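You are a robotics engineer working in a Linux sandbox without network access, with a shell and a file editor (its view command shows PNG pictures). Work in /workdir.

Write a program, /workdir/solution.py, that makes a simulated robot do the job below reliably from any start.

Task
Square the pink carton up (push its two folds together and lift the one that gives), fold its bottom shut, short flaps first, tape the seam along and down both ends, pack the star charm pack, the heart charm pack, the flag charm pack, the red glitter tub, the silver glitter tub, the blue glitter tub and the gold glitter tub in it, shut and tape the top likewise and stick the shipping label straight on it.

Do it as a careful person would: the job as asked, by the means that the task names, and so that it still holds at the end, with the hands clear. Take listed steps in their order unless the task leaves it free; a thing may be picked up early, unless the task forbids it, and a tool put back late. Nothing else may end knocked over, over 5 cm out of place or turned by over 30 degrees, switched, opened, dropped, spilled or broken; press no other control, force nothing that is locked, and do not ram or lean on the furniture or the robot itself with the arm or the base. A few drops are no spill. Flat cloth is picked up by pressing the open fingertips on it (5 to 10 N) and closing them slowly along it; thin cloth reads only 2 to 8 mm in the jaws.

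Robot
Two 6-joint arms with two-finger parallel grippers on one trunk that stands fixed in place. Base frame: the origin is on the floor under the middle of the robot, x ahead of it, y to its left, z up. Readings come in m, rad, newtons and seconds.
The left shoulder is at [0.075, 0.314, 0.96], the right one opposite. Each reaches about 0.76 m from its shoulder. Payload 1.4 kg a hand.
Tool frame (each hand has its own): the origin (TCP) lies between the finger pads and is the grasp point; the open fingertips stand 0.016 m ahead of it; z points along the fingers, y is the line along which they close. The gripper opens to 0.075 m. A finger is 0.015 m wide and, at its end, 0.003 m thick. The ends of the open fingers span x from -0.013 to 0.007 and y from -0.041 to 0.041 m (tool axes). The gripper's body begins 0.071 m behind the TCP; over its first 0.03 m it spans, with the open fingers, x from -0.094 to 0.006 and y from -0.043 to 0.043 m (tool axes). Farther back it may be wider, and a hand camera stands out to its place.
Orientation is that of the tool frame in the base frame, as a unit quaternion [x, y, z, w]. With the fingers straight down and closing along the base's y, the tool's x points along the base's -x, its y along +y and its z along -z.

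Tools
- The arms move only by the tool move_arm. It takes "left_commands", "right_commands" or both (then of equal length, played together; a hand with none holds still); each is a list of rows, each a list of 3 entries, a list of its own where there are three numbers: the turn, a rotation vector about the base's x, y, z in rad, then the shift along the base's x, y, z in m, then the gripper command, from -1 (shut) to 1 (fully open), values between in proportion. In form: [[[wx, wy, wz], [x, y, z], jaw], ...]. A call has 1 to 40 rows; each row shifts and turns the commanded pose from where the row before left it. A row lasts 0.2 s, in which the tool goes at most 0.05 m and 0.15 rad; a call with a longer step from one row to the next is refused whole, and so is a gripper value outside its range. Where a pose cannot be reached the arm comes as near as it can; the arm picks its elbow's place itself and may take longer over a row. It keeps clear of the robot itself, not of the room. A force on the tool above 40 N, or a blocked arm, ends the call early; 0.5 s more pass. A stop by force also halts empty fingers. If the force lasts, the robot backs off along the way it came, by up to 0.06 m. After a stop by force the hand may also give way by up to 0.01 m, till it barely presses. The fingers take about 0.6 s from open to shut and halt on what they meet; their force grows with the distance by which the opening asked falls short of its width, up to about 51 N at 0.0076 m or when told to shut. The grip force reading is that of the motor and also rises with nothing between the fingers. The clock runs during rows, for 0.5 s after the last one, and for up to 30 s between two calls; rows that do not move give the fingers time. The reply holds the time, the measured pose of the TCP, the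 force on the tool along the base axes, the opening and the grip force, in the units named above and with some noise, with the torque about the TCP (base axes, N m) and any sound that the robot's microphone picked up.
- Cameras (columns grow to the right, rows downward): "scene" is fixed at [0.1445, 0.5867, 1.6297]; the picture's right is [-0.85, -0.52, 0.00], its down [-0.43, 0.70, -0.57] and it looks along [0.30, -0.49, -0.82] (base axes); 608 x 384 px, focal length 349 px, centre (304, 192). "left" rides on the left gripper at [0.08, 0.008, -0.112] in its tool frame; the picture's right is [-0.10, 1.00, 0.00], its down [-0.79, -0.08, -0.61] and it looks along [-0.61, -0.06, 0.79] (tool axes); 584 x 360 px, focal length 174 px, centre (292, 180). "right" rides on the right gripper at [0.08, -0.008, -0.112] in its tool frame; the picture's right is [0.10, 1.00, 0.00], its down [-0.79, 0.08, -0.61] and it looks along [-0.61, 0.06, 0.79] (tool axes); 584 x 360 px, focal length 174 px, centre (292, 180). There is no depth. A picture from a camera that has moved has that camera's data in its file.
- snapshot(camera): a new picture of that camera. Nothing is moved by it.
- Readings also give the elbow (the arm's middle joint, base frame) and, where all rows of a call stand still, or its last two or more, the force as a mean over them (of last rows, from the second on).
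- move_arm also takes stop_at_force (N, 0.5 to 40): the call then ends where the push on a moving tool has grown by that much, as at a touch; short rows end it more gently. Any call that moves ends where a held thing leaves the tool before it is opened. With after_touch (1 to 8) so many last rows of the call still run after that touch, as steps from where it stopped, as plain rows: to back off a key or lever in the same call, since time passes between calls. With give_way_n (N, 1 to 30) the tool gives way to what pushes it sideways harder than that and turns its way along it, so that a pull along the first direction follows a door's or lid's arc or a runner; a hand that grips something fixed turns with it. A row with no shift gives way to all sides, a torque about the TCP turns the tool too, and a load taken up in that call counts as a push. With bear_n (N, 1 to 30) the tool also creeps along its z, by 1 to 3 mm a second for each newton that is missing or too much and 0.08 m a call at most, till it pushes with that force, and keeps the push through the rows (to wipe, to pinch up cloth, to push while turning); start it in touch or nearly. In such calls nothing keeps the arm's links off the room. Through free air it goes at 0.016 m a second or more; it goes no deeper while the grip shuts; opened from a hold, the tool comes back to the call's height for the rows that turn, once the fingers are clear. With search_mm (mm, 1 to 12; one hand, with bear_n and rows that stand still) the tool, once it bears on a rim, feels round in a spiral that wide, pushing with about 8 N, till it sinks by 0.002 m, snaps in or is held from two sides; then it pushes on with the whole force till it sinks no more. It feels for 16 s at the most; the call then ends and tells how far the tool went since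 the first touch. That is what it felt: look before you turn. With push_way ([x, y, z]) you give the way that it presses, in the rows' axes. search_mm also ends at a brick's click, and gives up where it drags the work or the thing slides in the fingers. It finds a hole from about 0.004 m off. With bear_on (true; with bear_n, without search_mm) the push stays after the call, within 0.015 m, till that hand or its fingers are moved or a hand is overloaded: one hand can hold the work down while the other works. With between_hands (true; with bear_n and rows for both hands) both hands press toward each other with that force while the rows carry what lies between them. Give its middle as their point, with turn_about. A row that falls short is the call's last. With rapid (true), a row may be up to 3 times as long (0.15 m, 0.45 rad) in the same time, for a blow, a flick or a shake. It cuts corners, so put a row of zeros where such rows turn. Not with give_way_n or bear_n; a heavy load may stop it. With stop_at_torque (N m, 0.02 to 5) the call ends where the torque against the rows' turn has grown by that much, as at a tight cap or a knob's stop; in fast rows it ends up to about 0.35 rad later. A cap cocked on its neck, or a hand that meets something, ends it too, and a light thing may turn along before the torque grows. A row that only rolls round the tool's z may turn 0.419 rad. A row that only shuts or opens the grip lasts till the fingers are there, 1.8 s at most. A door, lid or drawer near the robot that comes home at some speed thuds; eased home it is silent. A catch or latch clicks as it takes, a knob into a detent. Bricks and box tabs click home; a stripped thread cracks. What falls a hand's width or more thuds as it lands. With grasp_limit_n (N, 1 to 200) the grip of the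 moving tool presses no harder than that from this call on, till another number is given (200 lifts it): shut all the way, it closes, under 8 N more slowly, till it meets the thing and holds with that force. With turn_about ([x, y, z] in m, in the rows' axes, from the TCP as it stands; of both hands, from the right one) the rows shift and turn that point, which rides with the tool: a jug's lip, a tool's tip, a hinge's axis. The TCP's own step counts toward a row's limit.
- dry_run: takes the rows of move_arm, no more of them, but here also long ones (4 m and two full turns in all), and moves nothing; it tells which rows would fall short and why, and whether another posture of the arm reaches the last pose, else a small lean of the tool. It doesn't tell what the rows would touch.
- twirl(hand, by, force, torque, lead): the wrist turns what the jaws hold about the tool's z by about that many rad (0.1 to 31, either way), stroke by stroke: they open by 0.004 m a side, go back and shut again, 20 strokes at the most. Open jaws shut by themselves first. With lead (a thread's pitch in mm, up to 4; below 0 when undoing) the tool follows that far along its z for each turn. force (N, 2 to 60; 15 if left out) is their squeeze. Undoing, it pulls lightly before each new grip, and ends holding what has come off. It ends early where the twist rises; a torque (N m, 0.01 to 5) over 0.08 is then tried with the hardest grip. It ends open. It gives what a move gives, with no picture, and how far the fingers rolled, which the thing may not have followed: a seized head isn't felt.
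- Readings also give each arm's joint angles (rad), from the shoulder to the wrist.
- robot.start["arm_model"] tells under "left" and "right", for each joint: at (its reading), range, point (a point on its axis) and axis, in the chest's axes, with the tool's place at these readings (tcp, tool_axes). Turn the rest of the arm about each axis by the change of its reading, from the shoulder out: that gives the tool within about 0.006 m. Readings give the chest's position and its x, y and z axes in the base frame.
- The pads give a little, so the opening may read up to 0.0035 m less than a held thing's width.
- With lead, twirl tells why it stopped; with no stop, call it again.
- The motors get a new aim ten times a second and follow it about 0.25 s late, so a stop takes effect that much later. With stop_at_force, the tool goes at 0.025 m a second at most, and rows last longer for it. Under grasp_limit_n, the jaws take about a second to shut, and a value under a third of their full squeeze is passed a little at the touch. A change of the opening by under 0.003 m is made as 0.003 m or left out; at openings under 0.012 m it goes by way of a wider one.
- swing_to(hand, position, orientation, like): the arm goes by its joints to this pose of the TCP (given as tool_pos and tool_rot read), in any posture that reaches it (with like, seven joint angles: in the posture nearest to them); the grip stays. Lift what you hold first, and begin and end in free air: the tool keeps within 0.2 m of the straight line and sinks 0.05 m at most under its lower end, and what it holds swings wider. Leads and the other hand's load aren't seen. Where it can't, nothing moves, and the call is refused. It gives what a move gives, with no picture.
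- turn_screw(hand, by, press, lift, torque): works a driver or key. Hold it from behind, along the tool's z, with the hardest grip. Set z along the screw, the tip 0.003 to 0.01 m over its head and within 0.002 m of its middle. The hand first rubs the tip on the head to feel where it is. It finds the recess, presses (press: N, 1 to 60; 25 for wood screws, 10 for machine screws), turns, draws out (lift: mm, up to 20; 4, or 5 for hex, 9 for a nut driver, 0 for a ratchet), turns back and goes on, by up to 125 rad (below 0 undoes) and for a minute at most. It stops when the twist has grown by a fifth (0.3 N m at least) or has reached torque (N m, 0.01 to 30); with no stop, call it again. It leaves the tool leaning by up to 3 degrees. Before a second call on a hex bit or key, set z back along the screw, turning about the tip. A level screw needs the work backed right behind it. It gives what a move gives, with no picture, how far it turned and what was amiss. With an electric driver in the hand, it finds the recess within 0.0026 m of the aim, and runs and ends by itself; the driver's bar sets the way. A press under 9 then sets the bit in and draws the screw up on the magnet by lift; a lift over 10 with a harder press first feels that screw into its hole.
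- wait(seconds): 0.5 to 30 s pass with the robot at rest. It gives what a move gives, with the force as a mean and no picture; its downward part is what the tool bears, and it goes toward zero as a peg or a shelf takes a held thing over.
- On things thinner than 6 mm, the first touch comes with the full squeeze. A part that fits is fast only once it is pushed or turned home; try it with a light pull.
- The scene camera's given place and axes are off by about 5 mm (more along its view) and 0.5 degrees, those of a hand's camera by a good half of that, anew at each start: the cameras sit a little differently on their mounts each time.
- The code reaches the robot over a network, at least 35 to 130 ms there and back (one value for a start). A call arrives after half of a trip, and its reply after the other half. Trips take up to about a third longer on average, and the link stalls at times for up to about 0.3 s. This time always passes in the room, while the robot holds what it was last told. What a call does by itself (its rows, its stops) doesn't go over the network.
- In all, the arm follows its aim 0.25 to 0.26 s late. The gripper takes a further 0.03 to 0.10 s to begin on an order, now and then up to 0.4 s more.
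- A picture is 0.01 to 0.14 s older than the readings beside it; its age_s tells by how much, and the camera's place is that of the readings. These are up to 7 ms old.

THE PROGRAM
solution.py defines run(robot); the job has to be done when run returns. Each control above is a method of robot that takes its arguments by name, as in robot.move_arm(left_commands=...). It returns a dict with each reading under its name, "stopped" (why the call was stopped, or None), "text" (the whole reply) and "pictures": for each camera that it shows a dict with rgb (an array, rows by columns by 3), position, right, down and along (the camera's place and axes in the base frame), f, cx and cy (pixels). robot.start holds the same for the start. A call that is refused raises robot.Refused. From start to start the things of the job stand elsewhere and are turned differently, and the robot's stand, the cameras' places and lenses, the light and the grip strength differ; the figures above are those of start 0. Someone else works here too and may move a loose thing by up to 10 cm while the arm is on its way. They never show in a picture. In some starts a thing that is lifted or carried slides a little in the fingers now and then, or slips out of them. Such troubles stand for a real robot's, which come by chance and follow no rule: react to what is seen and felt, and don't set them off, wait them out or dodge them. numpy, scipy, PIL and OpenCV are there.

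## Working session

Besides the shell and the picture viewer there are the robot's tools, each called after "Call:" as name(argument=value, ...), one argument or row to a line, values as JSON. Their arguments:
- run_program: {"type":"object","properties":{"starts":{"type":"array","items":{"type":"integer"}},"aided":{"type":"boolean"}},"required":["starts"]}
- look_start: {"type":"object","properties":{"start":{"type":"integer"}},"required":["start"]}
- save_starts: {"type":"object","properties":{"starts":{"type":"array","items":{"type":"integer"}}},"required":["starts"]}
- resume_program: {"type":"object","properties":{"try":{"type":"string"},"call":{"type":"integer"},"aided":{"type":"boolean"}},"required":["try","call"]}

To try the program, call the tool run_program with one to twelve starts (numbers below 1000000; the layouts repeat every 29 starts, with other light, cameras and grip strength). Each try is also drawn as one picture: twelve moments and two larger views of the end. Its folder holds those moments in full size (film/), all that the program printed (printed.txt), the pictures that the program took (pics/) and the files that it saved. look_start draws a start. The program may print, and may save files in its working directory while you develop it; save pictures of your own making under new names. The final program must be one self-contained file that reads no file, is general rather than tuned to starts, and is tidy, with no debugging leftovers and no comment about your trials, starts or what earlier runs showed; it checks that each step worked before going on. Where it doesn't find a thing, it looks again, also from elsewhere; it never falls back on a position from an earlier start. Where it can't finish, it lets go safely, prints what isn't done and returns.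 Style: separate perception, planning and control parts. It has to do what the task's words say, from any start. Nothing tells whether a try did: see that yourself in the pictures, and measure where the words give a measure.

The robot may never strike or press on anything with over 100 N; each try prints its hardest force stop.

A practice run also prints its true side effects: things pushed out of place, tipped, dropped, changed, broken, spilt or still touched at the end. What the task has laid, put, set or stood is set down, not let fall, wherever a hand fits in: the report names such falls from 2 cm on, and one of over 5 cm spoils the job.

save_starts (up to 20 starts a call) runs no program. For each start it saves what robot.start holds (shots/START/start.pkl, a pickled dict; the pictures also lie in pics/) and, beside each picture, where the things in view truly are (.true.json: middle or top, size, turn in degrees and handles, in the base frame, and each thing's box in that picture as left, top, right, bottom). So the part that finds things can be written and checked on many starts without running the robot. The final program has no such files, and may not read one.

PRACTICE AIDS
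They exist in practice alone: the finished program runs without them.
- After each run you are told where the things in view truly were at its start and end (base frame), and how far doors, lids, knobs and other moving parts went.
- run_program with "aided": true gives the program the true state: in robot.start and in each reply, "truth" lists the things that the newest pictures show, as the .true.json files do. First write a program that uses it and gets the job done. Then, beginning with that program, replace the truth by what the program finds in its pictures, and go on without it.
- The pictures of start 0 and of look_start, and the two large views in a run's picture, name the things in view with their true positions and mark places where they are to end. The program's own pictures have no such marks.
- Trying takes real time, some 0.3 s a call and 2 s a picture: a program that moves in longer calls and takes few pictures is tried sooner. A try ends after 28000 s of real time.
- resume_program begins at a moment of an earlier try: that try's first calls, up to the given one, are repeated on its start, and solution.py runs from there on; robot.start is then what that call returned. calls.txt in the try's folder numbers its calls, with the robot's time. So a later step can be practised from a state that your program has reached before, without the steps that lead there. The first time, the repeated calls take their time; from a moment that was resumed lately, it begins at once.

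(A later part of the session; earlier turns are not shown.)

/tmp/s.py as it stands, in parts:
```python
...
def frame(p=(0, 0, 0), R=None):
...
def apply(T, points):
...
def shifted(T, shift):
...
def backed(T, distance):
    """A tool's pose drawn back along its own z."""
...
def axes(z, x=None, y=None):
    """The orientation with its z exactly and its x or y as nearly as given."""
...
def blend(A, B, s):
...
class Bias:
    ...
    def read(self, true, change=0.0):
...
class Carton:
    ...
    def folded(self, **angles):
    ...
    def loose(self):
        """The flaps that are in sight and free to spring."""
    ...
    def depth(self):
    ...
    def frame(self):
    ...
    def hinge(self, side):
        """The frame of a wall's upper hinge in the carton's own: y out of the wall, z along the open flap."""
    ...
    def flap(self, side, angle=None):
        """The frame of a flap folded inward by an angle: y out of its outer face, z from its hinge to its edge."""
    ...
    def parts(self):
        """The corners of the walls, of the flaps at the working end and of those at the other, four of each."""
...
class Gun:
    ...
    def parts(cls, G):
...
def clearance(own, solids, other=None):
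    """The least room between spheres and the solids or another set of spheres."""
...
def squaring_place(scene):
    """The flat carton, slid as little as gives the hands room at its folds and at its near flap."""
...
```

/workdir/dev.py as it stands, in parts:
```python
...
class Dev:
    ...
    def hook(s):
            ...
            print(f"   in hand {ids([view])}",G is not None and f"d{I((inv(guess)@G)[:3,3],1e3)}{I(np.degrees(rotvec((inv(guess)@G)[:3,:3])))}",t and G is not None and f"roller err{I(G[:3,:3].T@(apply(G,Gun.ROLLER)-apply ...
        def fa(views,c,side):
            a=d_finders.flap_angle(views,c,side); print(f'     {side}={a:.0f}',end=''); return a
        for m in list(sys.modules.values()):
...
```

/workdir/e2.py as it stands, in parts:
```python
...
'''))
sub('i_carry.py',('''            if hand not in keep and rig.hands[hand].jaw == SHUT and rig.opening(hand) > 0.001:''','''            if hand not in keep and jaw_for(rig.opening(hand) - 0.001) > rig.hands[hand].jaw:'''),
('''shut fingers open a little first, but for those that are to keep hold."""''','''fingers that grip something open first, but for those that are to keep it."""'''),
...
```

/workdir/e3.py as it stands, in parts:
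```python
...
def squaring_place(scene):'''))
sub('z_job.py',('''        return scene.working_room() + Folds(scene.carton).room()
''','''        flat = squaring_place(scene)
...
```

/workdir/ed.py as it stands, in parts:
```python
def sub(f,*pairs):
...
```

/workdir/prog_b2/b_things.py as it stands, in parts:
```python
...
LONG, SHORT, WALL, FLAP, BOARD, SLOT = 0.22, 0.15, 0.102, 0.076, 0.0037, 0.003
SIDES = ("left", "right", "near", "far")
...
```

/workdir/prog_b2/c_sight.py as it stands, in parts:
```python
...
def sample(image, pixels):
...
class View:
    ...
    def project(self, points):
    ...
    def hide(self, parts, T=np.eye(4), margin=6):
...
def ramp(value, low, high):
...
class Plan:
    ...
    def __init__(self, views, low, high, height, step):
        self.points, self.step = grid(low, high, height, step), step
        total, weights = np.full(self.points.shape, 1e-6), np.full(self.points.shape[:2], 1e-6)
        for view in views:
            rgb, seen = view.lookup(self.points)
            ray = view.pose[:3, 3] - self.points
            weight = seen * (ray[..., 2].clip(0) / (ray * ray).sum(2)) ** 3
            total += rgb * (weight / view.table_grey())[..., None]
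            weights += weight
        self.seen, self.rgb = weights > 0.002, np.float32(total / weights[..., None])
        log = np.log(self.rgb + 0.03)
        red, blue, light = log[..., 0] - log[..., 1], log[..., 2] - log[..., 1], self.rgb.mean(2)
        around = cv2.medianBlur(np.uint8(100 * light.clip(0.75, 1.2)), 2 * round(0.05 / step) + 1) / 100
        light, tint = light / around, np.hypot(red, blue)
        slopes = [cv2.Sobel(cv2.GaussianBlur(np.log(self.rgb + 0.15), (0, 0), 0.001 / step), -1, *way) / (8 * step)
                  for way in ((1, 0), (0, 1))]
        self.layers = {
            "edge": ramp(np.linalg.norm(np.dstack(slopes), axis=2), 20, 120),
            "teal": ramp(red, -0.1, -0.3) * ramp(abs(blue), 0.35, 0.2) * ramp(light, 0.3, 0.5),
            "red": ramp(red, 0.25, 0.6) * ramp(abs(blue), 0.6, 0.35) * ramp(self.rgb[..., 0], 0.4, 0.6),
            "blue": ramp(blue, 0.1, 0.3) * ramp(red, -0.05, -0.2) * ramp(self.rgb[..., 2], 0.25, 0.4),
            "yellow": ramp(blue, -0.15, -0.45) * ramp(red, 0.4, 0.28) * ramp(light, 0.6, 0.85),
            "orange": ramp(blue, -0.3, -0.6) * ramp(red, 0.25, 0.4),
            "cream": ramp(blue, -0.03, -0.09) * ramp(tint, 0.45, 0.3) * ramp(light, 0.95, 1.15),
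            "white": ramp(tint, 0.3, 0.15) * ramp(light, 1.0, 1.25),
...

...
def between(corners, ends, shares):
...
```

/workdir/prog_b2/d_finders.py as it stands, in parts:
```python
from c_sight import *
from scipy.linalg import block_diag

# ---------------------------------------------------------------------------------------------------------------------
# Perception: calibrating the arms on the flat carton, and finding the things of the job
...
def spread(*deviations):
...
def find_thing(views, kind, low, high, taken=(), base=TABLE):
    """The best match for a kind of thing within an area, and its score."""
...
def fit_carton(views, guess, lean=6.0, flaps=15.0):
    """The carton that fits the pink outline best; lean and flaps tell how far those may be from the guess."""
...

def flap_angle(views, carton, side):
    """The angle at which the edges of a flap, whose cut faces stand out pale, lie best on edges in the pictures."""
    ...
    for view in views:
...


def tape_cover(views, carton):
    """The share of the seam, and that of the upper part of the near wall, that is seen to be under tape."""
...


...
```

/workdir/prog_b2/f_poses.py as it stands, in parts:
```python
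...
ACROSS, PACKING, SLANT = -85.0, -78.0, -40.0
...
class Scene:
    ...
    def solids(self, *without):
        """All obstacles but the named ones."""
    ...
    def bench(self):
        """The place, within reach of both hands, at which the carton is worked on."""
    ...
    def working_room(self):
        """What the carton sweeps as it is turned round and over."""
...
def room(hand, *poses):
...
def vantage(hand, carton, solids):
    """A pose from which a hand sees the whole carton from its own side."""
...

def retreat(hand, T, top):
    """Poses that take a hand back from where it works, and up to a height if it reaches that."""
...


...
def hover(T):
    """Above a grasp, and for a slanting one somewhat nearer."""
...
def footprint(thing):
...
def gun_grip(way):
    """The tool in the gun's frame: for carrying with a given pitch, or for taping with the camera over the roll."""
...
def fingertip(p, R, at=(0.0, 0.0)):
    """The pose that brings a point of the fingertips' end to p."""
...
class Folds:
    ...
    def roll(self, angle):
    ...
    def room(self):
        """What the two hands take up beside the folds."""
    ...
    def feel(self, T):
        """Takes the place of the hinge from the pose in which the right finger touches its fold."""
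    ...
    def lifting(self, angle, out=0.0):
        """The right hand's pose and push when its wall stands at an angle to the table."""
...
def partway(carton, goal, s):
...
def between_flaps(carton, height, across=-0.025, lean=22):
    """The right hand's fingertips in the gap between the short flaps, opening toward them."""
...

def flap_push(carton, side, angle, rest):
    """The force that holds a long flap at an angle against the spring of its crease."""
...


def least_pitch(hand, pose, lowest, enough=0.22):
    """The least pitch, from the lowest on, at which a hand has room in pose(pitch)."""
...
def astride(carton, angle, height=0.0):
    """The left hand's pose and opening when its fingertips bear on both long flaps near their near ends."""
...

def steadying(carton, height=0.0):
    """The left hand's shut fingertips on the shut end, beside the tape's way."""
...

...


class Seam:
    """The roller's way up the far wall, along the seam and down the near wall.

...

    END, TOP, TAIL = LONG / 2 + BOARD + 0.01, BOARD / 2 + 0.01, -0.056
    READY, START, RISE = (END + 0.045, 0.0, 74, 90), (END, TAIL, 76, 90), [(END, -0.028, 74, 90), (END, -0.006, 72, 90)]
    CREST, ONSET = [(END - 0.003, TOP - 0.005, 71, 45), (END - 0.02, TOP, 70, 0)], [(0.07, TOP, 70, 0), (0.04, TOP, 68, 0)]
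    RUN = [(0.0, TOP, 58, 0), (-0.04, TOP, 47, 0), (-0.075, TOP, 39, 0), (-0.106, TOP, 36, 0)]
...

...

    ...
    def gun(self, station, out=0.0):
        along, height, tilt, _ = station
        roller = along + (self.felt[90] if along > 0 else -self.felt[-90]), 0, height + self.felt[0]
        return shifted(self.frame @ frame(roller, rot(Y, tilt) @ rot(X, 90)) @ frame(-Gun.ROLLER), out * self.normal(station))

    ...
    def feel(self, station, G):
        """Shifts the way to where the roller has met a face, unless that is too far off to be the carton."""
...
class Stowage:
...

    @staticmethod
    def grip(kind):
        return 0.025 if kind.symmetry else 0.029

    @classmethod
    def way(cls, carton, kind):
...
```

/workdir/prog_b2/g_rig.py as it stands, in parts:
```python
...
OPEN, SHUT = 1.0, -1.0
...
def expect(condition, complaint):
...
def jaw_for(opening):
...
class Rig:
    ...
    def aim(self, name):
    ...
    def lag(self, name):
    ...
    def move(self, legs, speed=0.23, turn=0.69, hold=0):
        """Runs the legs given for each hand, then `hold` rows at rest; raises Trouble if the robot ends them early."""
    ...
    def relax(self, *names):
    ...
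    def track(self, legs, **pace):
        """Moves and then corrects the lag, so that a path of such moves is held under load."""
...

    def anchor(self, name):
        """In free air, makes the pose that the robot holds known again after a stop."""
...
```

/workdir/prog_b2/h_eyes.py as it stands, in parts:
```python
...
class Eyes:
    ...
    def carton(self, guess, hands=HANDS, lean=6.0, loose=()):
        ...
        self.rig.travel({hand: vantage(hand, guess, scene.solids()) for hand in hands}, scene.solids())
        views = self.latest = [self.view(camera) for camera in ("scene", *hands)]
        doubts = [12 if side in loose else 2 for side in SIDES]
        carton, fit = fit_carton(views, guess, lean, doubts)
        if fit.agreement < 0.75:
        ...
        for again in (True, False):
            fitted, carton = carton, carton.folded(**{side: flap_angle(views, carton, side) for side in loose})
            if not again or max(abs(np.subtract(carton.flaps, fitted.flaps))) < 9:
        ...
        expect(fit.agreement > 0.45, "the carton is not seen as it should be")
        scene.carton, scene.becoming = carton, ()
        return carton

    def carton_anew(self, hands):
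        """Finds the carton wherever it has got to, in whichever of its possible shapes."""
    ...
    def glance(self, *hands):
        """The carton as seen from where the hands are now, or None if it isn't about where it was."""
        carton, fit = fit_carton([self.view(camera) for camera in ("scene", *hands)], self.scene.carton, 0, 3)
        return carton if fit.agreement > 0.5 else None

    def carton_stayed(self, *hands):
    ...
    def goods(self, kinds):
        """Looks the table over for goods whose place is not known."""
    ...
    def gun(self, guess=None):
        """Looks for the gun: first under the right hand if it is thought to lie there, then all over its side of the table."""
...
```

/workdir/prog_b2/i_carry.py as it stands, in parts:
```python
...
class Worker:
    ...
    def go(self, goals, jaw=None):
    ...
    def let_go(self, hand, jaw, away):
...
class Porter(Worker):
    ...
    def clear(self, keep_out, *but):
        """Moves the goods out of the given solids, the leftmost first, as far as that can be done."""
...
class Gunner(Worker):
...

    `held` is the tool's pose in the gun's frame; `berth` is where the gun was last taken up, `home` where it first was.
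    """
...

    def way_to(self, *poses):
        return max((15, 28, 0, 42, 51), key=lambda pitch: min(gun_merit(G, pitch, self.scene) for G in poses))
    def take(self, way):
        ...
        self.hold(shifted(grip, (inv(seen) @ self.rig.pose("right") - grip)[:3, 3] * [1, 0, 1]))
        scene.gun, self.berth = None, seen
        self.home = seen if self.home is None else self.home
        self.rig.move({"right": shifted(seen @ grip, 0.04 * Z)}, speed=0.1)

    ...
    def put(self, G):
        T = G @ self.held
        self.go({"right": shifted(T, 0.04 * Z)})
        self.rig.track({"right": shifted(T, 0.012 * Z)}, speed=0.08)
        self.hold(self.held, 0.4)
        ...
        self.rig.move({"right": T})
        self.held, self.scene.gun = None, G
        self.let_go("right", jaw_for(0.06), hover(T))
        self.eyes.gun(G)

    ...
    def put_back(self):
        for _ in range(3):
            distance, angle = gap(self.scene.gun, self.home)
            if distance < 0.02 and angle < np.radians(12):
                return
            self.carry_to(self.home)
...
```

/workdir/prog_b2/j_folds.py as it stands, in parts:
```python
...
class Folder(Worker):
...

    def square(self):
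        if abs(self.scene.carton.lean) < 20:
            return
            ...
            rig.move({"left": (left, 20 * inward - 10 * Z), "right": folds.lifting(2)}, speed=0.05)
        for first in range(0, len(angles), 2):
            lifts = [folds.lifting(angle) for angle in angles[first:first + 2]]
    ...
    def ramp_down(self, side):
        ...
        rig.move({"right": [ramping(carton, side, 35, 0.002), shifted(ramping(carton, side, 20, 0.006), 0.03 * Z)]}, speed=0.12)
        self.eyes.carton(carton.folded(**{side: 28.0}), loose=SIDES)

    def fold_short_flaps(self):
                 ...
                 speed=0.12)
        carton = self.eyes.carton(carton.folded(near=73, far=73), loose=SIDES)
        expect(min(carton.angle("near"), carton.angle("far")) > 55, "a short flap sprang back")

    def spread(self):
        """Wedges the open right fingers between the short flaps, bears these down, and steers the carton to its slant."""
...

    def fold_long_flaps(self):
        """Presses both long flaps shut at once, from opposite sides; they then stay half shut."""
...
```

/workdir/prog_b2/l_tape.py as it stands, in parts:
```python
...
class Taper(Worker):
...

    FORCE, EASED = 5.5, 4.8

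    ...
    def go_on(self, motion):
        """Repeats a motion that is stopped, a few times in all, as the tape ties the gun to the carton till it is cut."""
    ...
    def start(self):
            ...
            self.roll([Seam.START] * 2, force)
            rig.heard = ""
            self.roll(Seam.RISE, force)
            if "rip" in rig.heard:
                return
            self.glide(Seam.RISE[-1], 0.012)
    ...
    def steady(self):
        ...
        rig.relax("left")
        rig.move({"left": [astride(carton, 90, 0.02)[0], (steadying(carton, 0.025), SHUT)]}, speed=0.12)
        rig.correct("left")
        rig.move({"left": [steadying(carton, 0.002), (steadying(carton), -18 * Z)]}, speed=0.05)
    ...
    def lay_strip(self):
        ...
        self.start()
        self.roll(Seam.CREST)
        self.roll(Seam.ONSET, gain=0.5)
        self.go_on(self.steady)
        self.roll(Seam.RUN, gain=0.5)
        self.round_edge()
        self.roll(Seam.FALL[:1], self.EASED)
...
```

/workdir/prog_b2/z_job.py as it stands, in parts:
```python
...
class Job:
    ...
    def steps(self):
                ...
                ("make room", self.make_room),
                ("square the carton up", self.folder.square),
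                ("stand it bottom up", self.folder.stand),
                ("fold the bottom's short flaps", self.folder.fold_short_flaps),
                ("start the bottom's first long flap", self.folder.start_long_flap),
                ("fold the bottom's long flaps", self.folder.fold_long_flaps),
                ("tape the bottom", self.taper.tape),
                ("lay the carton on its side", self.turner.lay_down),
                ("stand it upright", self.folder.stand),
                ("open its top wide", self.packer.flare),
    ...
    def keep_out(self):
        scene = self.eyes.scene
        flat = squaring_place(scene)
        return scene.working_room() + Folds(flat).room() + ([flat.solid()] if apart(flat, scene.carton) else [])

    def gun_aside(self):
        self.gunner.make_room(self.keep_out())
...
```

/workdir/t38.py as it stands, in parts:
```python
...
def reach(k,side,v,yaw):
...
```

```bash
cd /workdir; grep -n "def hide" -A9 prog/c_sight.py | head -40; sed -n 1,9p prog/a_geometry.py; grep -n "carton_stayed\|glance" prog/*.py; grep -n "between_flaps\|flap_grip\|spread" dry.py prog/*.py | grep -v "^prog/j_\|^prog/d_\|^prog/c_"; sed -n 1,200p dry.py | cut -c1-210
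```

```text
69:    def hide(self, parts, T=np.eye(4), margin=6):
70-        mask = self.silhouette([apply(inv(self.pose) @ T, part) for part in parts])
71-        self.clear[cv2.dilate(mask, np.ones((2 * margin + 1,) * 2, np.uint8)) > 0] = 0
72-
73:    def hide_balls(self, spheres):
74-        self.hide([ball[:3] + ball[3] * BALL for ball in spheres if apply(inv(self.pose), ball[:3])[2] > ball[3]], margin=1)
75-
76-    def above_row(self, row):
77-        """A copy in which all that lies above a row is in sight."""
78-        other = copy.copy(self)
79-        other.clear = np.zeros_like(self.clear)
80-        other.clear[2:row, 2:-2] = 1
81-        return other
82-
"""Squares up a flat carton, tapes its bottom, packs it, tapes its top and labels it, with two soft arms."""
import copy
import itertools
import re
from dataclasses import dataclass, replace
from functools import partial

import cv2
import numpy as np
prog/h_eyes.py:78:    def glance(self, *hands):
prog/h_eyes.py:83:    def carton_stayed(self, *hands):
prog/h_eyes.py:84:        carton = self.glance(*hands)
prog/j_folds.py:38:        expect(self.eyes.carton_stayed(*HANDS), "the carton has moved")
prog/j_folds.py:67:        expect(self.eyes.carton_stayed("right"), "the carton has moved")
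prog/k_turn.py:20:        expect(self.eyes.carton_stayed(*HANDS), "the carton has moved")
prog/m_pack.py:21:        expect(self.eyes.carton_stayed(*HANDS), "the carton has moved")
prog/m_pack.py:71:        scene.carton = self.eyes.glance("right") or self.eyes.carton(scene.carton, ["left"], lean=2)
prog/f_poses.py:283:def upper_flap_grip(carton):
prog/f_poses.py:311:        right = np.vstack([spheres_at("right", T, 0.075) for T in upper_flap_grip(replace(carton, lean=6.0))])
prog/f_poses.py:361:def between_flaps(carton, height, across=-0.025, lean=22):
prog/f_poses.py:366:def flap_grip(carton, angle, off=0.0):
"""kinematic dry run with oracle eyes: python3 dry.py [-f FIRST_STEP] [-l LAST] START.."""
import sys,os,pickle,time,traceback
sys.path.insert(0,'/workdir/prog')
from z_job import *
import z_job,h_eyes
np.set_printoptions(precision=3,suppress=True,linewidth=220)
W=pickle.load(open('/workdir/worlds.pkl','rb'))
MODS=[m for m in list(sys.modules.values()) if '/prog/' in (getattr(m,'__file__',None) or '')]
def soft(ok,why):
    if not ok and ('reach' in why or 'room' in why or 'in the way' in why): raise Trouble(why)
for m in MODS:
    m.expect=soft; m.search_carton=lambda v,g,*a:g; m.flap_angle=lambda v,c,s:c.angle(s); m.gun_near=lambda v,g:g; m.tape_cover=lambda v,c:(1,1); m.fit_carton=lambda v,g,*a:(g,Fit(0,0,1,99))
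FAULT=float(os.environ.get('FAULT',0))
class Fake:
    class Refused(Exception): pass
    def __init__(s,n):
        s.start=pickle.load(open(f'/workdir/shots/{n%29}/start.pkl','rb')); s.now={k:v for k,v in s.start.items() if k!='pictures'}
        s.T={h:read_pose(s.now,h) for h in HANDS}; s.worst={}; s.job=None; s.moving=[]
    def note(s,key,v,more=''):
        if v<s.worst.get(key,(9,))[0]:
            f=[f for f in traceback.extract_stack() if ('/prog/' in f.filename or f.name=='survey') and f.name not in('move','play','track','travel','go','anchor')][-1]; s.worst[key]=(v,f'{f.name}:{f.lineno}{mo
    def put(s):
        B={}
        for h in HANDS:
            q,r=ARMS[h].solve(s.T[h]); s.note('room '+h[0],r)
            s.now[h+'_tool_pos']=s.T[h][:3,3].tolist(); s.now[h+'_tool_rot']=Rotation.from_matrix(s.T[h][:3,:3]).as_quat().tolist()
            H=s.job.rig.hands[h]; B[h]=spheres_at(h,H.bias.true(s.T[h],-H.effort(H.aim,NO_PUSH)/Arm.STIFFNESS),s.now[h+'_width'],H.load)
            sc=s.job.eyes.scene
            if sc:
                s.note('clutter',clearance(B[h],sc.clutter+STAND),f'{h[0]}{np.argmin([clearance(b[None],sc.clutter+STAND) for b in B[h]])}' if clearance(B[h],sc.clutter+STAND)<0.01 else '')
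                others=sc.solids('table','carton')[len(STAND)+len(sc.clutter):]
                if others: s.note('things',clearance(B[h][[0,1,2,3,4,5,6,7,-1]],others))
            if sc and any(f.name=='travel' for f in traceback.extract_stack()) and h in s.moving:
                P=[]
                for part in sc.carton.parts()[:8]:
                    F=frame(part[0],np.column_stack([unit(part[k]-part[0]) for k in (4,2,1)])); p=apply(inv(F),part); P.append(Solid(F,p.min(0),p.max(0)))
                s.note('carton',clearance(B[h],P),f'{h[0]}{np.argmin([clearance(b[None],P) for b in B[h]])}' if clearance(B[h],P)<0.01 else '')
        big=lambda b:b[b[:,3]>0.015]
        s.note('arms',clearance(big(B['left']),STAND[:0]+[Solid(frame(),(9,9,9),(10,10,10))],big(B['right'])))
    def move_arm(s,**k):
        n=max(map(len,k.values())); s.moving=[key[:-9] for key in k]
        for i in range(n):
            for key,rows in k.items():
                h=key[:-9]; w,d,j=rows[i]; assert len(rows)==n and np.linalg.norm(d)<=0.05 and np.linalg.norm(w)<=0.15,(w,d)
                s.T[h]=frame(s.T[h][:3,3]+d,matrix(w)@s.T[h][:3,:3]); s.now[h+'_width']=(j+1)*0.0375 if not(len(s.job.rig.hands[h].load) and FAULT) else max(0.023,(j+1)*0.0375+0.004)
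            s.put()
        s.now['time']+=0.2*n+0.6; s.now['stopped']=None; s.now['heard']='rip'
        if FAULT and s.job.eyes.scene and np.random.rand()<FAULT:
            s.now['stopped']='force'; print('   fault at',[f.name for f in traceback.extract_stack() if '/prog/' in f.filename][1:5])
        return dict(s.now)
    def swing_to(s,hand,position,orientation): s.T[hand]=frame(position,Rotation.from_quat(orientation).as_matrix()); s.put(); return dict(s.now)
    def wait(s,seconds): s.now['time']+=seconds; return dict(s.now)
def world(n):
    w=W[n]
    if isinstance(w,Scene): return copy.deepcopy(w)
    c,G,goods,front,side,S,label=w; return Scene(c,{g.kind:g for g in goods},G,label,front,S+feeder(label),side)
def oracle(job,n):
    e=job.eyes
    def survey():
        job.rig.travel(REST,UNSURVEYED,OPEN); e.scene=world(n); return e.scene
    z_job.Seam.feel=lambda *a:0; z_job.Seam.miss=lambda *a:0*Z
    e.survey=survey; e.view=lambda *c:None; job.gunner.gauge=lambda:None; e.thing=lambda h,t:t; e.goods=lambda k:None; e.label_on=lambda c:None; e.label_on_feeder=lambda:False; h_eyes.find_thing=lambda v,k,*a,*
    if hasattr(sys.modules['__main__'],'more'): more(job)
exec(open('/workdir/dry_more.py').read()) if os.path.exists('/workdir/dry_more.py') else None
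if __name__=='__main__':
  a=sys.argv[1:]; first=last=None; every='-v' in a; a=[x for x in a if x!='-v']
  CK=None
  if '-c' in a: k=a.index('-c'); CK=a[k+1]; del a[k:k+2]
  if '-l' in a: k=a.index('-l'); last=a[k+1]; del a[k:k+2]
  if '-f' in a: k=a.index('-f'); first=a[k+1]; del a[k:k+2]
  for n in (map(int,a) if a else W):
    r=Fake(n); job=r.job=Job(r); oracle(job,n); t0=time.time(); out=[]; on=not first
    done=[]
    if CK:
        c=pickle.load(open(CK,'rb')); job.rig.hands=c['hands']; job.eyes.scene=c['scene']; done=c['done']
        for name,d in c['own'].items(): (job if name=='job' else getattr(job,name)).__dict__.update(d)
        for h in HANDS: r.T[h]=job.rig.hands[h].sent
        for h in HANDS: r.now[h+'_tool_pos']=r.T[h][:3,3].tolist(); r.now[h+'_tool_rot']=Rotation.from_matrix(r.T[h][:3,:3]).as_quat().tolist()
    for words,step in job.steps():
        if words in done: continue
        r.worst={}; on=on or first in words
        try: job.persist(step) if FAULT else step()
        except Trouble as e: out.append(f'   TROUBLE {words}: {e} {[f"{f.name}:{f.lineno}" for f in traceback.extract_tb(e.__traceback__)][1:4]}'); break
        lim={'room l':0.1,'room r':0.1,'clutter':0.004,'things':0.0,'arms':0.012,'carton':0.008}
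        bad=[f'{k} {v:.3f}@{w}' for k,(v,w) in r.worst.items() if v<lim[k] or every]
        if bad and on: out.append(f'   {words}: '+', '.join(bad))
        if last and last in words: break
    print(n,''.join(k.name[0] for k in job.eyes.scene.packed),f"t={r.now['time']:.0f} cpu={time.time()-t0:.0f}",*out,sep='\n' if out else ' ')
```

```bash
cd /workdir; cat > e1.py <<'E'
from ed import *
# ---- perception
between('d_finders.py','def flap_angle','def tape_cover','''def flap_angle(views, carton, side, expected):
    """The angle at which the edges of a flap, whose cut faces stand out pale, lie best on edges in the pictures.

    The views may differ by a few degrees; of two angles that fit about as well, the one nearer the expected is taken.
    """
    half, angles = (LONG if side in HANDS else SHORT) / 2 - SLOT, np.arange(-45, 96, 1.5)
    edges = [(x, 0, FLAP) for x in np.linspace(0.004 - half, half - 0.004, 30)]
    edges += [(x, BOARD / 2, z) for x in (-half, half) for z in np.linspace(0.025, FLAP - 0.004, 8)]
    points, score = np.array([apply(carton.flap(side, angle), edges) for angle in angles]), -8 * ramp(abs(angles - 2 - expected), 0, 25)
    for view in views:
        pixels = view.project(points)
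        match = ((sample(view.edges(), pixels) - 0.4) * (sample(view.clear, pixels) > 0.99)).sum(1)
        score = score + maximum_filter1d(match, 5) + 0.3 * match
    return angles[score.argmax()] - 2


''')
sub('d_finders.py',('from scipy.linalg import block_diag\n','from scipy.linalg import block_diag\nfrom scipy.ndimage import maximum_filter1d\n'))
sub('c_sight.py',('''    def above_row(self, row):''','''    def without(self, parts):
        """A copy in which some convex parts hide what lies behind them."""
        other = copy.copy(self)
        other.clear = self.clear.copy()
        other.hide(parts, margin=2)
        return other

    def above_row(self, row):'''))
sub('h_eyes.py',('flap_angle(views, carton, side) for','flap_angle(views, carton, side, guess.angle(side)) for'),
 ('''        scene.carton, scene.becoming = carton, ()
        return carton
''','''        scene.carton, scene.becoming = carton, ()
        self.follow_goods()
        return carton
'''),
 ('''        carton, fit = fit_carton([self.view(camera) for camera in ("scene", *hands)], self.scene.carton, 0, 3)
''','''        self.latest = [self.view(camera) for camera in ("scene", *hands)]
        carton, fit = fit_carton(self.latest, self.scene.carton, 0, 3)
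'''),
 ('''    def carton_stayed(self, *hands):
        carton = self.glance(*hands)
        return carton is not None and np.linalg.norm(carton.place - self.scene.carton.place) < 0.012
''','''    def follow_goods(self):
        """Notes where goods near the carton now stand if the latest views show them moved; tells whether any were."""
        scene, moved = self.scene, False
        views = [view.without(scene.carton.parts()) for view in self.latest]
        for kind, thing in list(scene.goods.items()):
            taken = [other.place for other in (scene.label, *scene.goods.values()) if other is not thing]
            near = clearance(footprint(thing), scene.working_room()) < 0.11
            if near and find_thing(views, kind, thing.place - 0.02, thing.place + 0.02, taken)[1] < 0.55:
                seen, score = find_thing(views, kind, thing.place - 0.1, thing.place + 0.1, taken)
                if score > 0.72:
                    scene.goods[kind], moved = seen, True
        return moved

    def check_unmoved(self, *hands):
        """Makes sure, before the hands touch the carton, that it and the goods near it still stand where they did."""
        carton = self.glance(*hands)
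        expect(carton is not None and np.linalg.norm(carton.place - self.scene.carton.place) < 0.012, "the carton has been moved")
        expect(not self.follow_goods(), "some of the goods have been moved")
'''),
 ('''            for view in views:
                view.hide(scene.carton.parts(), margin=2)
''','''            views = [view.without(scene.carton.parts()) for view in views]
'''))
sub('k_turn.py',('expect(self.eyes.carton_stayed(*HANDS), "the carton has moved")','self.eyes.check_unmoved(*HANDS)'))
sub('m_pack.py',('expect(self.eyes.carton_stayed(*HANDS), "the carton has moved")','self.eyes.check_unmoved(*HANDS)'))
sub('dev.py',('def fa(views,c,side):\n            a=d_finders.flap_angle(views,c,side);','def fa(views,c,side,e):\n            a=d_finders.flap_angle(views,c,side,e);'))
sub('./dry.py',('m.flap_angle=lambda v,c,s:c.angle(s)','m.flap_angle=lambda v,c,s,e:c.angle(s)'),('e.survey=survey;','e.survey=survey; e.follow_goods=lambda:False;')) if 0 else None
E
sed -i "s#sub('dev.py'#sub('./dev.py'#; s# if 0 else None##" e1.py
cat >> e1.py <<'E'
# ---- poses
between('f_poses.py','def between_flaps','def flap_push','''def between_flaps(carton, angle, height=0.0):
    """The open right hand, leaning so that one fingertip lies on the near short flap, the other's flank on the far one's edge."""
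    F = carton.frame()
    point = apply(carton.flap("near", angle), (0, BOARD / 2, 0.055)) - 0.032 * F[:3, 1] + height * Z
    return fingertip(point, F[:3, :3] @ rot(Y, 27) @ axes(vec(0, sin(22), -cos(22)), x=-Y), (0.007, 0.0375))


class FlapGrip:
    """The left hand gripping the long flap at its side by the near end; the hand lies flatter where it has far to reach."""

    def __init__(self, carton):
        self.lean = least_pitch("left", lambda lean: self.pose(carton, carton.angle("left"), 0.06, lean), 66)

    def pose(self, carton, angle, off=0.0, lean=None):
        F, along, lean = carton.flap("left", angle), carton.frame()[:3, 0], lean or self.lean
        return frame(apply(F, (0.05 + off) * Z) - (0.088 + 0.3 * off) * along, axes(sin(lean) * along - cos(lean) * F[:3, 2], x=-along))


''')
sub('f_poses.py',
 ('''def steadying(carton, height=0.0):''','''def crossing(carton):
    """The left hand's way from the flaps' near ends to beside the seam, round the hand that holds the gun."""
    start, end, R = astride(carton, 90)[0], steadying(carton, 0.025), carton.frame()[:3, :3]
    return [shifted(start, R @ vec(-0.01, 0.005, 0.012)), shifted(blend(start, end, 0.5), R @ vec(-0.015, 0.02, 0.007)), end]


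def steadying(carton, height=0.0):'''),
 ('''    READY, START, RISE = (END + 0.045, 0.0, 74, 90), (END, TAIL, 76, 90), [(END, -0.028, 74, 90), (END, -0.006, 72, 90)]
''','''    READY, START = (END + 0.045, 0.0, 74, 90), (END, TAIL, 76, 90)
    RISE = [(END, -0.042, 75, 90), (END, -0.025, 74, 90), (END, -0.006, 72, 90)]
'''),
 ('(0.04, TOP, 68, 0)]','(0.043, TOP, 68, 0)]'),
 ('along + (self.felt[90] if along > 0 else -self.felt[-90]), 0','along + self.felt[90] * (along > 0.08) - self.felt[-90] * (along < 0), 0'),
 ('''def retreat(hand, T, top):''','''def first_in_reach(hand, *poses):
    """The first of the poses that a hand reaches with some room, else the one that it comes nearest to."""
    return max(poses, key=lambda T: min(room(hand, T), 0.08))


def retreat(hand, T, top):'''))
# ---- rig
sub('g_rig.py',('''    def anchor(self, name):''','''    def touch_down(self, names, depth):
        """Lowers hands in small steps, each till it is felt to bear on something; tells whether all do within a depth."""
        free = {name: self.now[name + "_contact_force"][2] for name in names}
        for _ in range(round(depth / 0.002)):
            self.move({name: shifted(self.aim(name), -0.002 * Z) for name in free})
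            free = {name: force for name, force in free.items() if self.now[name + "_contact_force"][2] < force + 6}
            if not free:
                return True
        return False

    def anchor(self, name):'''))
# ---- folds
between('j_folds.py','        expect(self.eyes.carton_stayed(*HANDS)','        for first in range','''        self.eyes.check_unmoved(*HANDS)
        down = {"left": left, "right": right} if flat else {"left": left}
        rig.track({hand: shifted(T, 0.022 * Z) for hand, T in down.items()}, speed=0.12)
        rig.move({hand: shifted(T, 0.01 * Z) for hand, T in down.items()}, speed=0.04)
        expect(rig.touch_down(down, 0.024), "the fingers don't meet the table")
        left, inward = rig.pose("left"), -folds.across
        if flat:
            left = self.squeeze(folds, left)
''')
sub('j_folds.py',('''    def square(self):
''','''    def squeeze(self, folds, left):
        """Pushes the flat carton's right fold till the left one is felt to meet the planted left fingers; returns their pose."""
        rig, across = self.rig, folds.across
        right = shifted(rig.aim("right"), (rig.lag("right")[2] + 0.003) * Z + 0.022 * across)
        rig.move({"left": (left, -8 * Z), "right": [shifted(right, 0.002 * Z - 0.02 * across), right]}, speed=0.05)
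        for _ in range(4):
            rig.move({"left": (left, -8 * (across + Z)), "right": (right, 8 * across)}, speed=0.05, hold=1)
            ahead = rig.lag("right") @ across
            if ahead < 0.004:
                break
            right = shifted(right, (ahead + 0.003) * across)
        left = rig.pose("left")
        folds.feel(rig.pose("right"))
        expect(abs(folds.hinge[0] + LONG / 2) < 0.036, "the fingers missed the carton's folds")
        rig.move({"left": (left, -20 * across - 10 * Z), "right": folds.lifting(2)}, speed=0.05)
        return left

    def square(self):
'''),
 ('expect(self.eyes.carton_stayed("right"), "the carton has moved")','self.eyes.check_unmoved("right")'),
 ('self.eyes.carton(carton.folded(**{side: 28.0}), loose=SIDES)','self.eyes.carton(carton.folded(**{side: 28.0}), loose=(side,))'),
 ('self.eyes.carton(carton.folded(near=73, far=73), loose=SIDES)','self.eyes.carton(carton.folded(near=66, far=66), loose=SIDES)'),
 ('carton.angle("far")) > 55, "a short','carton.angle("far")) > 52, "a short'))
between('j_folds.py','    def spread(self)','    def fold_long_flaps','''    def tuck(self, grip):
        """Bends the gripped left flap in over the short ones while the right hand holds these down."""
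        rig, carton = self.rig, self.scene.carton
        start = carton.angle("near")
        rig.track({"right": between_flaps(carton, start, 0.01)}, speed=0.12)
        for angle in (75, 88, 100, 100):
            rig.track({"right": (between_flaps(carton, max(angle, start)), -0.22 * max(angle - start, 0) * Z)}, speed=0.05)
        expect(rig.lag("right")[2] < 0.008, "the short flaps don't go down")
        for angle in (15, 30, 45):
            rig.track({"left": (grip.pose(carton, max(angle, carton.angle("left"))), -0.05 * angle * Z)})
        rig.relax("right")
        rig.move({"right": [between_flaps(carton, 100, 0.03), between_flaps(carton, 100, 0.14)]}, speed=0.15)
        self.go({"right": vantage("right", carton, self.scene.solids())})
        for angle in (58, 70):
            rig.track({"left": (grip.pose(carton, angle), -0.08 * angle * Z)})
        rig.relax("left")
        rig.move({"left": grip.pose(carton, 38)})

    def start_long_flap(self):
        """Gets the left flap in over the short ones, which it then holds by itself, and draws the carton to its slant by it."""
        rig, carton = self.rig, self.scene.carton
        goal = replace(carton, place=self.scene.bench() - [0, 0.012], yaw=SLANT - 3).folded(left=32, near=86, far=86)
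        start, grip = carton.angle("left"), FlapGrip(carton)
        tucked = carton.loose() == HANDS and start > 22
        if tucked and abs(carton.yaw - goal.yaw) < 9:
            return
        right = vantage("right", carton, self.scene.solids()) if tucked else between_flaps(carton, 100, 0.14)
        self.go({"left": grip.pose(carton, start, 0.06)}, 0.2)
        self.go({"right": right}, OPEN)
        self.eyes.check_unmoved(*HANDS)
        rig.track({"left": grip.pose(carton, start)}, speed=0.1)
        rig.move({"left": grip.pose(carton, start)})
        self.grip("left", SHUT, 0.0005, 0.008, "the long flap")
        self.scene.becoming = replace(carton, flaps=goal.flaps), goal
        if not tucked:
            self.tuck(grip)
        for share in (0, 0.3, 0.65, 1, 1):
            rig.track({"left": shifted(grip.pose(partway(carton, goal, share), 38), 0.003 * Z)}, speed=0.07, turn=0.4)
        self.let_go("left", -0.3, grip.pose(goal, 38, 0.06))
        carton = self.eyes.carton(goal, loose=HANDS)
        expect(carton.angle("left") > 22, "the long flap did not go in over the short ones")
        expect(abs(carton.yaw - goal.yaw) < 9, "the carton did not turn")

''')
# ---- tape
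sub('l_tape.py',('FORCE, EASED = 5.5, 4.8','FORCE, FIRM, EASED = 5.5, 7.5, 4.8'),
 ('''            rig.heard = ""
            self.roll(Seam.RISE, force)
            if "rip" in rig.heard:
''','''            self.roll(Seam.RISE[:1], force)
            rig.heard = ""
            self.roll(Seam.RISE[1:], force)
            if "rip" in rig.heard and "snap" not in rig.heard:
'''),
 ('''        rig.move({"left": [astride(carton, 90, 0.02)[0], (steadying(carton, 0.025), SHUT)]}, speed=0.12)
''','''        first, *rest = crossing(carton)
        rig.move({"left": [first, SHUT, *rest]}, speed=0.12)
'''),
 ('''        self.roll(Seam.CREST)
        self.roll(Seam.ONSET, gain=0.5)
        self.go_on(self.steady)
        self.roll(Seam.RUN, gain=0.5)
''','''        self.roll(Seam.CREST, (self.FORCE + self.FIRM) / 2)
        self.roll(Seam.ONSET, self.FIRM, gain=0.5)
        self.go_on(self.steady)
        self.roll(Seam.RUN[:-1], self.FIRM, gain=0.5)
        self.roll(Seam.RUN[-1:], gain=0.5)
'''))
# ---- gun
sub('i_carry.py',('`berth` is where the gun was last taken up, `home` where it first was.','`berth` is where the gun is kept between its uses, `home` where it first was.'),
 ('''        scene.gun, self.berth = None, seen
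        self.home = seen if self.home is None else self.home
''','''        scene.gun, self.home = None, seen if self.home is None else self.home
        if self.berth is None or not self.lies_at(seen, self.berth, 0.03, 20):
            self.berth = seen
'''),
 ('''    def way_to(self, *poses):''','''    @staticmethod
    def lies_at(G, place, distance, angle):
        return np.less(gap(G, place), (distance, np.radians(angle))).all()

    def way_to(self, *poses):'''),
 ('''        self.go({"right": shifted(T, 0.04 * Z)})
        self.rig.track({"right": shifted(T, 0.012 * Z)}''','''        self.go({"right": first_in_reach("right", shifted(T, 0.04 * Z), shifted(backed(T, 0.02), 0.015 * Z))})
        self.rig.track({"right": shifted(T, 0.012 * Z)}'''),
 ('''        self.held, self.scene.gun = None, G
        self.let_go("right", jaw_for(0.06), hover(T))
''','''        self.held, self.scene.gun, self.berth = None, G, G
        self.let_go("right", jaw_for(0.06), first_in_reach("right", hover(T), hover(G @ gun_grip(15)), backed(T, 0.05)))
'''),
 ('''            distance, angle = gap(self.scene.gun, self.home)
            if distance < 0.02 and angle < np.radians(12):
''','''            if self.lies_at(self.scene.gun, self.home, 0.02, 12):
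'''))
E
python3 e1.py; sed -n 60,79p prog/m_pack.py; grep -n "def ramp" -A3 prog/*.py | head; grep -n "gun\|Gun" runs/059_start20/printed.txt | tail -4 | cut -c1-200; grep -A2 "TROUBLE" runs/059_start20/printed.txt | tail -12 | cut -c1-250
```

```text
            self.eyes.goods(scene.missing())
        except Trouble:
            scene.packed += tuple(self.eyes.inside(scene.missing()))
            if scene.missing():
                raise

    def stow(self, kind):
        rig, scene = self.rig, self.scene
        self.go({"left": REST["left"]})
        self.porter.take("right", kind, self.grasp)
        self.go({"right": Stowage.way(scene.carton, kind)[0]})
        scene.carton = self.eyes.glance("right") or self.eyes.carton(scene.carton, ["left"], lean=2)
        *way, down = Stowage.way(scene.carton, kind)
        for T in way:
            rig.track({"right": T}, speed=0.12)
        rig.move({"right": down}, speed=0.05, hold=1)
        self.porter.unload()
        scene.packed += (kind,)
        rig.move({"right": jaw_for(2 * kind.half + 0.008)}, hold=2)
        rig.move({"right": way[::-1]}, speed=0.12)
prog/c_sight.py:128:def ramp(value, low, high):
prog/c_sight.py-129-    return np.clip((value - low) / (high - low), 0, 1)
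prog/c_sight.py-130-
prog/c_sight.py-131-
--
prog/f_poses.py:343:def ramping(carton, side, angle, out=0.0):
prog/f_poses.py-344-    """The sloping flank of the right hand's shut fingers on the edge of a short flap: it bears down on it steeply."""
prog/f_poses.py-345-    normal, along = hinge_axes(carton, side)
prog/f_poses.py-346-    R = axes(-Z + 0.36 * (along + normal), x=normal - 0.25 * along * (side == "near"))
--
634:   gun [167] (415,-707,769) y13 d(3,2,0) err(5,3,0) -1.2
635:   gun [168] (405,-714,769) y12 d(-12,-5,0) err(-5,-4,0) -1.6
698:   gun [172] (409,-712,769) y19 d(5,1,0) err(-6,-2,0) -1.2
704:   gun [179] (412,-712,769) y19 d(3,-1,0) err(-3,-2,0) -1.1
Trying again: the tape tore on the way.
[1162] back_off:45 l(521,-75,952) e(3,-1,0) F(-6,3,-1) w0 r(284,-129,1134) e(-3,4,-1) F(1,-2,-7) w22 G(2,3,3) R(-93,-119,107) dG(0,1,0) Rt(-93,-122,104) | C(555,-101,792) y-39 t90 btf=90 bw=91 ftf=90 ltf=90 lw=89 rtf=90 rw=89
--
## TROUBLE call 1168 t=1253 tape the top: the tape tore on the way ['tape:130', 'lay_strip:125', 'expect:18']
Trying again: the tape tore on the way.
[1255] back_off:45 l(519,-45,975) e(4,0,-6) F(1,-2,-2) w0 r(286,-130,1132) e(-4,4,0) F(0,-1,-8) w22 G(2,4,3) R(-95,-120,110) dG(0,0,0) Rt(-94,-126,107) | C(555,-101,792) y-39 t90 btf=90 bw=91 ftf=90 ltf=90 lw=89 rtf=90 rw=89
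--
## TROUBLE call 1178 t=1268 tape the top: the arm was stopped: right hand out of reach, approached as far as the arm can ['recover:66', 'let_go:61', 'put:246', 'let_go:34', 'move:130']
[1268] let_go:34 r(366,-740,768) e(0,0,0) F(0,-1,0) w60 | C(555,-101,792) y-39 t90 btf=90 bw=91 ftf=90 ltf=90 lw=89 rtf=90 rw=89
TROUBLE tape the top : the arm was stopped: right hand out of reach, approached as far as the arm can @ ['persist:76', 'recover:66', 'let_go:61', 'put:246']
C(555,-101,792) y-39 t90 btf=90 bw=91 ftf=90 ltf=90 lw=89 rtf=90 rw=89
[1271] back_off:45 l(517,-45,979) e(0,0,0) F(2,-1,0) w0 r(350,-748,873) e(-4,-4,-13) F(1,1,-1) w60 | 
```

```bash
cd /workdir; cat > e2.py <<'E'
from ed import *
sub('i_carry.py',('hover(G @ gun_grip(15)), backed(T, 0.05))','shifted(backed(T, 0.045), 0.02 * Z), backed(T, 0.05))'))
sub('z_job.py',('("square the carton up", self.folder.square)','("square the carton up", self.with_room(self.folder.square))'),
 ('("stand it bottom up", self.folder.stand)','("stand it bottom up", self.with_room(self.folder.stand))'),
 ('''first long flap", self.folder.start_long_flap),
                ("fold the bottom''','''first long flap", self.with_room(self.folder.start_long_flap)),
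                ("fold the bottom'''),
 ('self.turner.lay_down)','self.with_room(self.turner.lay_down))'),
 ('("stand it upright", self.folder.stand)','("stand it upright", self.with_room(self.folder.stand))'),
 ('''        flat = squaring_place(scene)
''','''        if scene.carton.lean < 80:
            return scene.working_room()
        flat = squaring_place(scene)
'''),
 ('''    def gun_aside(self):''','''    def with_room(self, step):
        """A step that moves the carton about, done once any goods that have got into its way are cleared off."""
        def cleared():
            self.porter.clear(self.keep_out())
            step()

        return cleared

    def gun_aside(self):'''))
E
python3 e2.py; cat dry_more.py | head -20; (OMP_NUM_THREADS=1 timeout 560 python3 dry.py 0 1 2 4 6 7 8 10 14 > /tmp/d1.txt 2>&1 &); OMP_NUM_THREADS=1 timeout 560 python3 dry.py 16 18 19 20 22 24 25 27 28 > /tmp/d2.txt 2>&1; sleep 15; cat /tmp/d1.txt /tmp/d2.txt | grep -E "^[0-9]|TROUBLE|long flap|square|tape|Error|File" | cut -c1-230
```

```text
if os.environ.get('TRACE'):
    _shift=Porter.shift
    def shift(self,kind,wanted,keep_out,fits=lambda t:1.0,nested=False):
        a=self.scene.goods[kind].place.copy(); r=_shift(self,kind,wanted,keep_out,fits,nested); t=self.scene.goods[kind]
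        print('    shift',kind.name,a,'->',t.place,'want',wanted,'fits %.2f'%fits(t)); return r
    Porter.shift=shift
    _rel=best_release
    def rel(hand,thing,grasp,places,solids,fits):
        r=_rel(hand,thing,grasp,places,solids,fits)
        if r[0] is None:
            held=inv(upright(thing.place,thing.yaw))@grasp
            print('     none',thing.kind.name,hand,len(places),'yaw',bearing(grasp[:,2]),'pitch',np.degrees(np.arccos(-grasp[2,2])),[round(comfort(hand,thing,upright(p,thing.yaw)@held,solids),1) for p in places[::8]])
        return r
    import i_carry; i_carry.best_release=rel
0
   square the carton up: clutter 0.001@touch_down:182/l1
   fold the bottom's long flaps: arms 0.009@fold_long_flaps:184
   tape the bottom: things -0.007@let_go:34, arms 0.011@lay_strip:124
   tape the top: things -0.007@let_go:34, arms 0.011@lay_strip:124
1
   tape the bottom: things -0.007@let_go:34
   tape the top: things -0.007@let_go:34
2
   fold the bottom's long flaps: arms 0.009@fold_long_flaps:184
   tape the bottom: things -0.007@let_go:34, arms 0.011@lay_strip:124
   tape the top: things -0.007@let_go:34, arms 0.011@lay_strip:124
4
   fold the bottom's long flaps: arms 0.009@fold_long_flaps:184
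   tape the bottom: things -0.007@let_go:34, arms 0.011@lay_strip:124
   tape the top: things -0.007@let_go:34, arms 0.011@lay_strip:124
6
   square the carton up: things -0.011@square:65
   fold the bottom's long flaps: arms 0.009@fold_long_flaps:184
   tape the bottom: things -0.007@let_go:34, arms 0.011@lay_strip:124
   tape the top: things -0.007@let_go:34, arms 0.011@lay_strip:124
7
   square the carton up: things -0.009@square:65
   fold the bottom's long flaps: arms 0.009@fold_long_flaps:184
   tape the bottom: things -0.007@let_go:34, arms 0.011@lay_strip:124
   tape the top: things -0.007@let_go:34, arms 0.011@lay_strip:124
8
   tape the bottom: things -0.007@let_go:34
   tape the top: things -0.007@let_go:34
10
   tape the bottom: things -0.007@let_go:34
   tape the top: things -0.007@let_go:34
14
   tape the bottom: things -0.007@let_go:34
   tape the top: things -0.007@let_go:34
16
   tape the bottom: things -0.007@let_go:34
   tape the top: things -0.007@let_go:34
18
   square the carton up: things -0.009@square:65
   fold the bottom's long flaps: arms 0.009@fold_long_flaps:184
   tape the bottom: things -0.007@let_go:34, arms 0.011@lay_strip:124
   tape the top: things -0.007@let_go:34, arms 0.011@lay_strip:124
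19
   tape the bottom: things -0.007@let_go:34
   tape the top: things -0.007@let_go:34
20
   tape the bottom: things -0.007@let_go:34
   tape the top: things -0.007@let_go:34
22
   tape the bottom: things -0.007@let_go:34
   tape the top: things -0.007@let_go:34
24
   tape the bottom: things -0.007@let_go:34
   tape the top: things -0.007@let_go:34
25
   fold the bottom's long flaps: arms 0.009@fold_long_flaps:184
   tape the bottom: things -0.007@let_go:34, arms 0.011@lay_strip:124
   tape the top: things -0.007@let_go:34, arms 0.011@lay_strip:124
27
   tape the bottom: things -0.007@let_go:34
   tape the top: things -0.007@let_go:34
28
   square the carton up: things -0.004@squeeze:28
   fold the bottom's long flaps: arms 0.009@fold_long_flaps:184
   tape the bottom: things -0.007@let_go:34, arms 0.011@lay_strip:124
   tape the top: things -0.007@let_go:34, arms 0.011@lay_strip:124
```

```bash
cd /workdir; cat solution.py; rm -f /tmp/flaps.pkl; rm -rf prog_b3; cp -r prog prog_b3; python3 build.py /tmp/sol_test.py && python3 -c "
import ast;s=open('/tmp/sol_test.py').read();ast.parse(s);print(len(s.splitlines()))"; df -h /workdir | tail -1; du -sh runs
```

```text
import sys; sys.path.insert(0,'/workdir')
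from dev import *
def run(robot): Dev(robot,verbose=('',),peek=('tape','long flap','lay the carton','label','square'),limit=1450).run()
/tmp/sol_test.py 2910 lines
defined twice: []
2910
/dev/vda        252G  7.3G   74G   9% /
5.1G	runs
```

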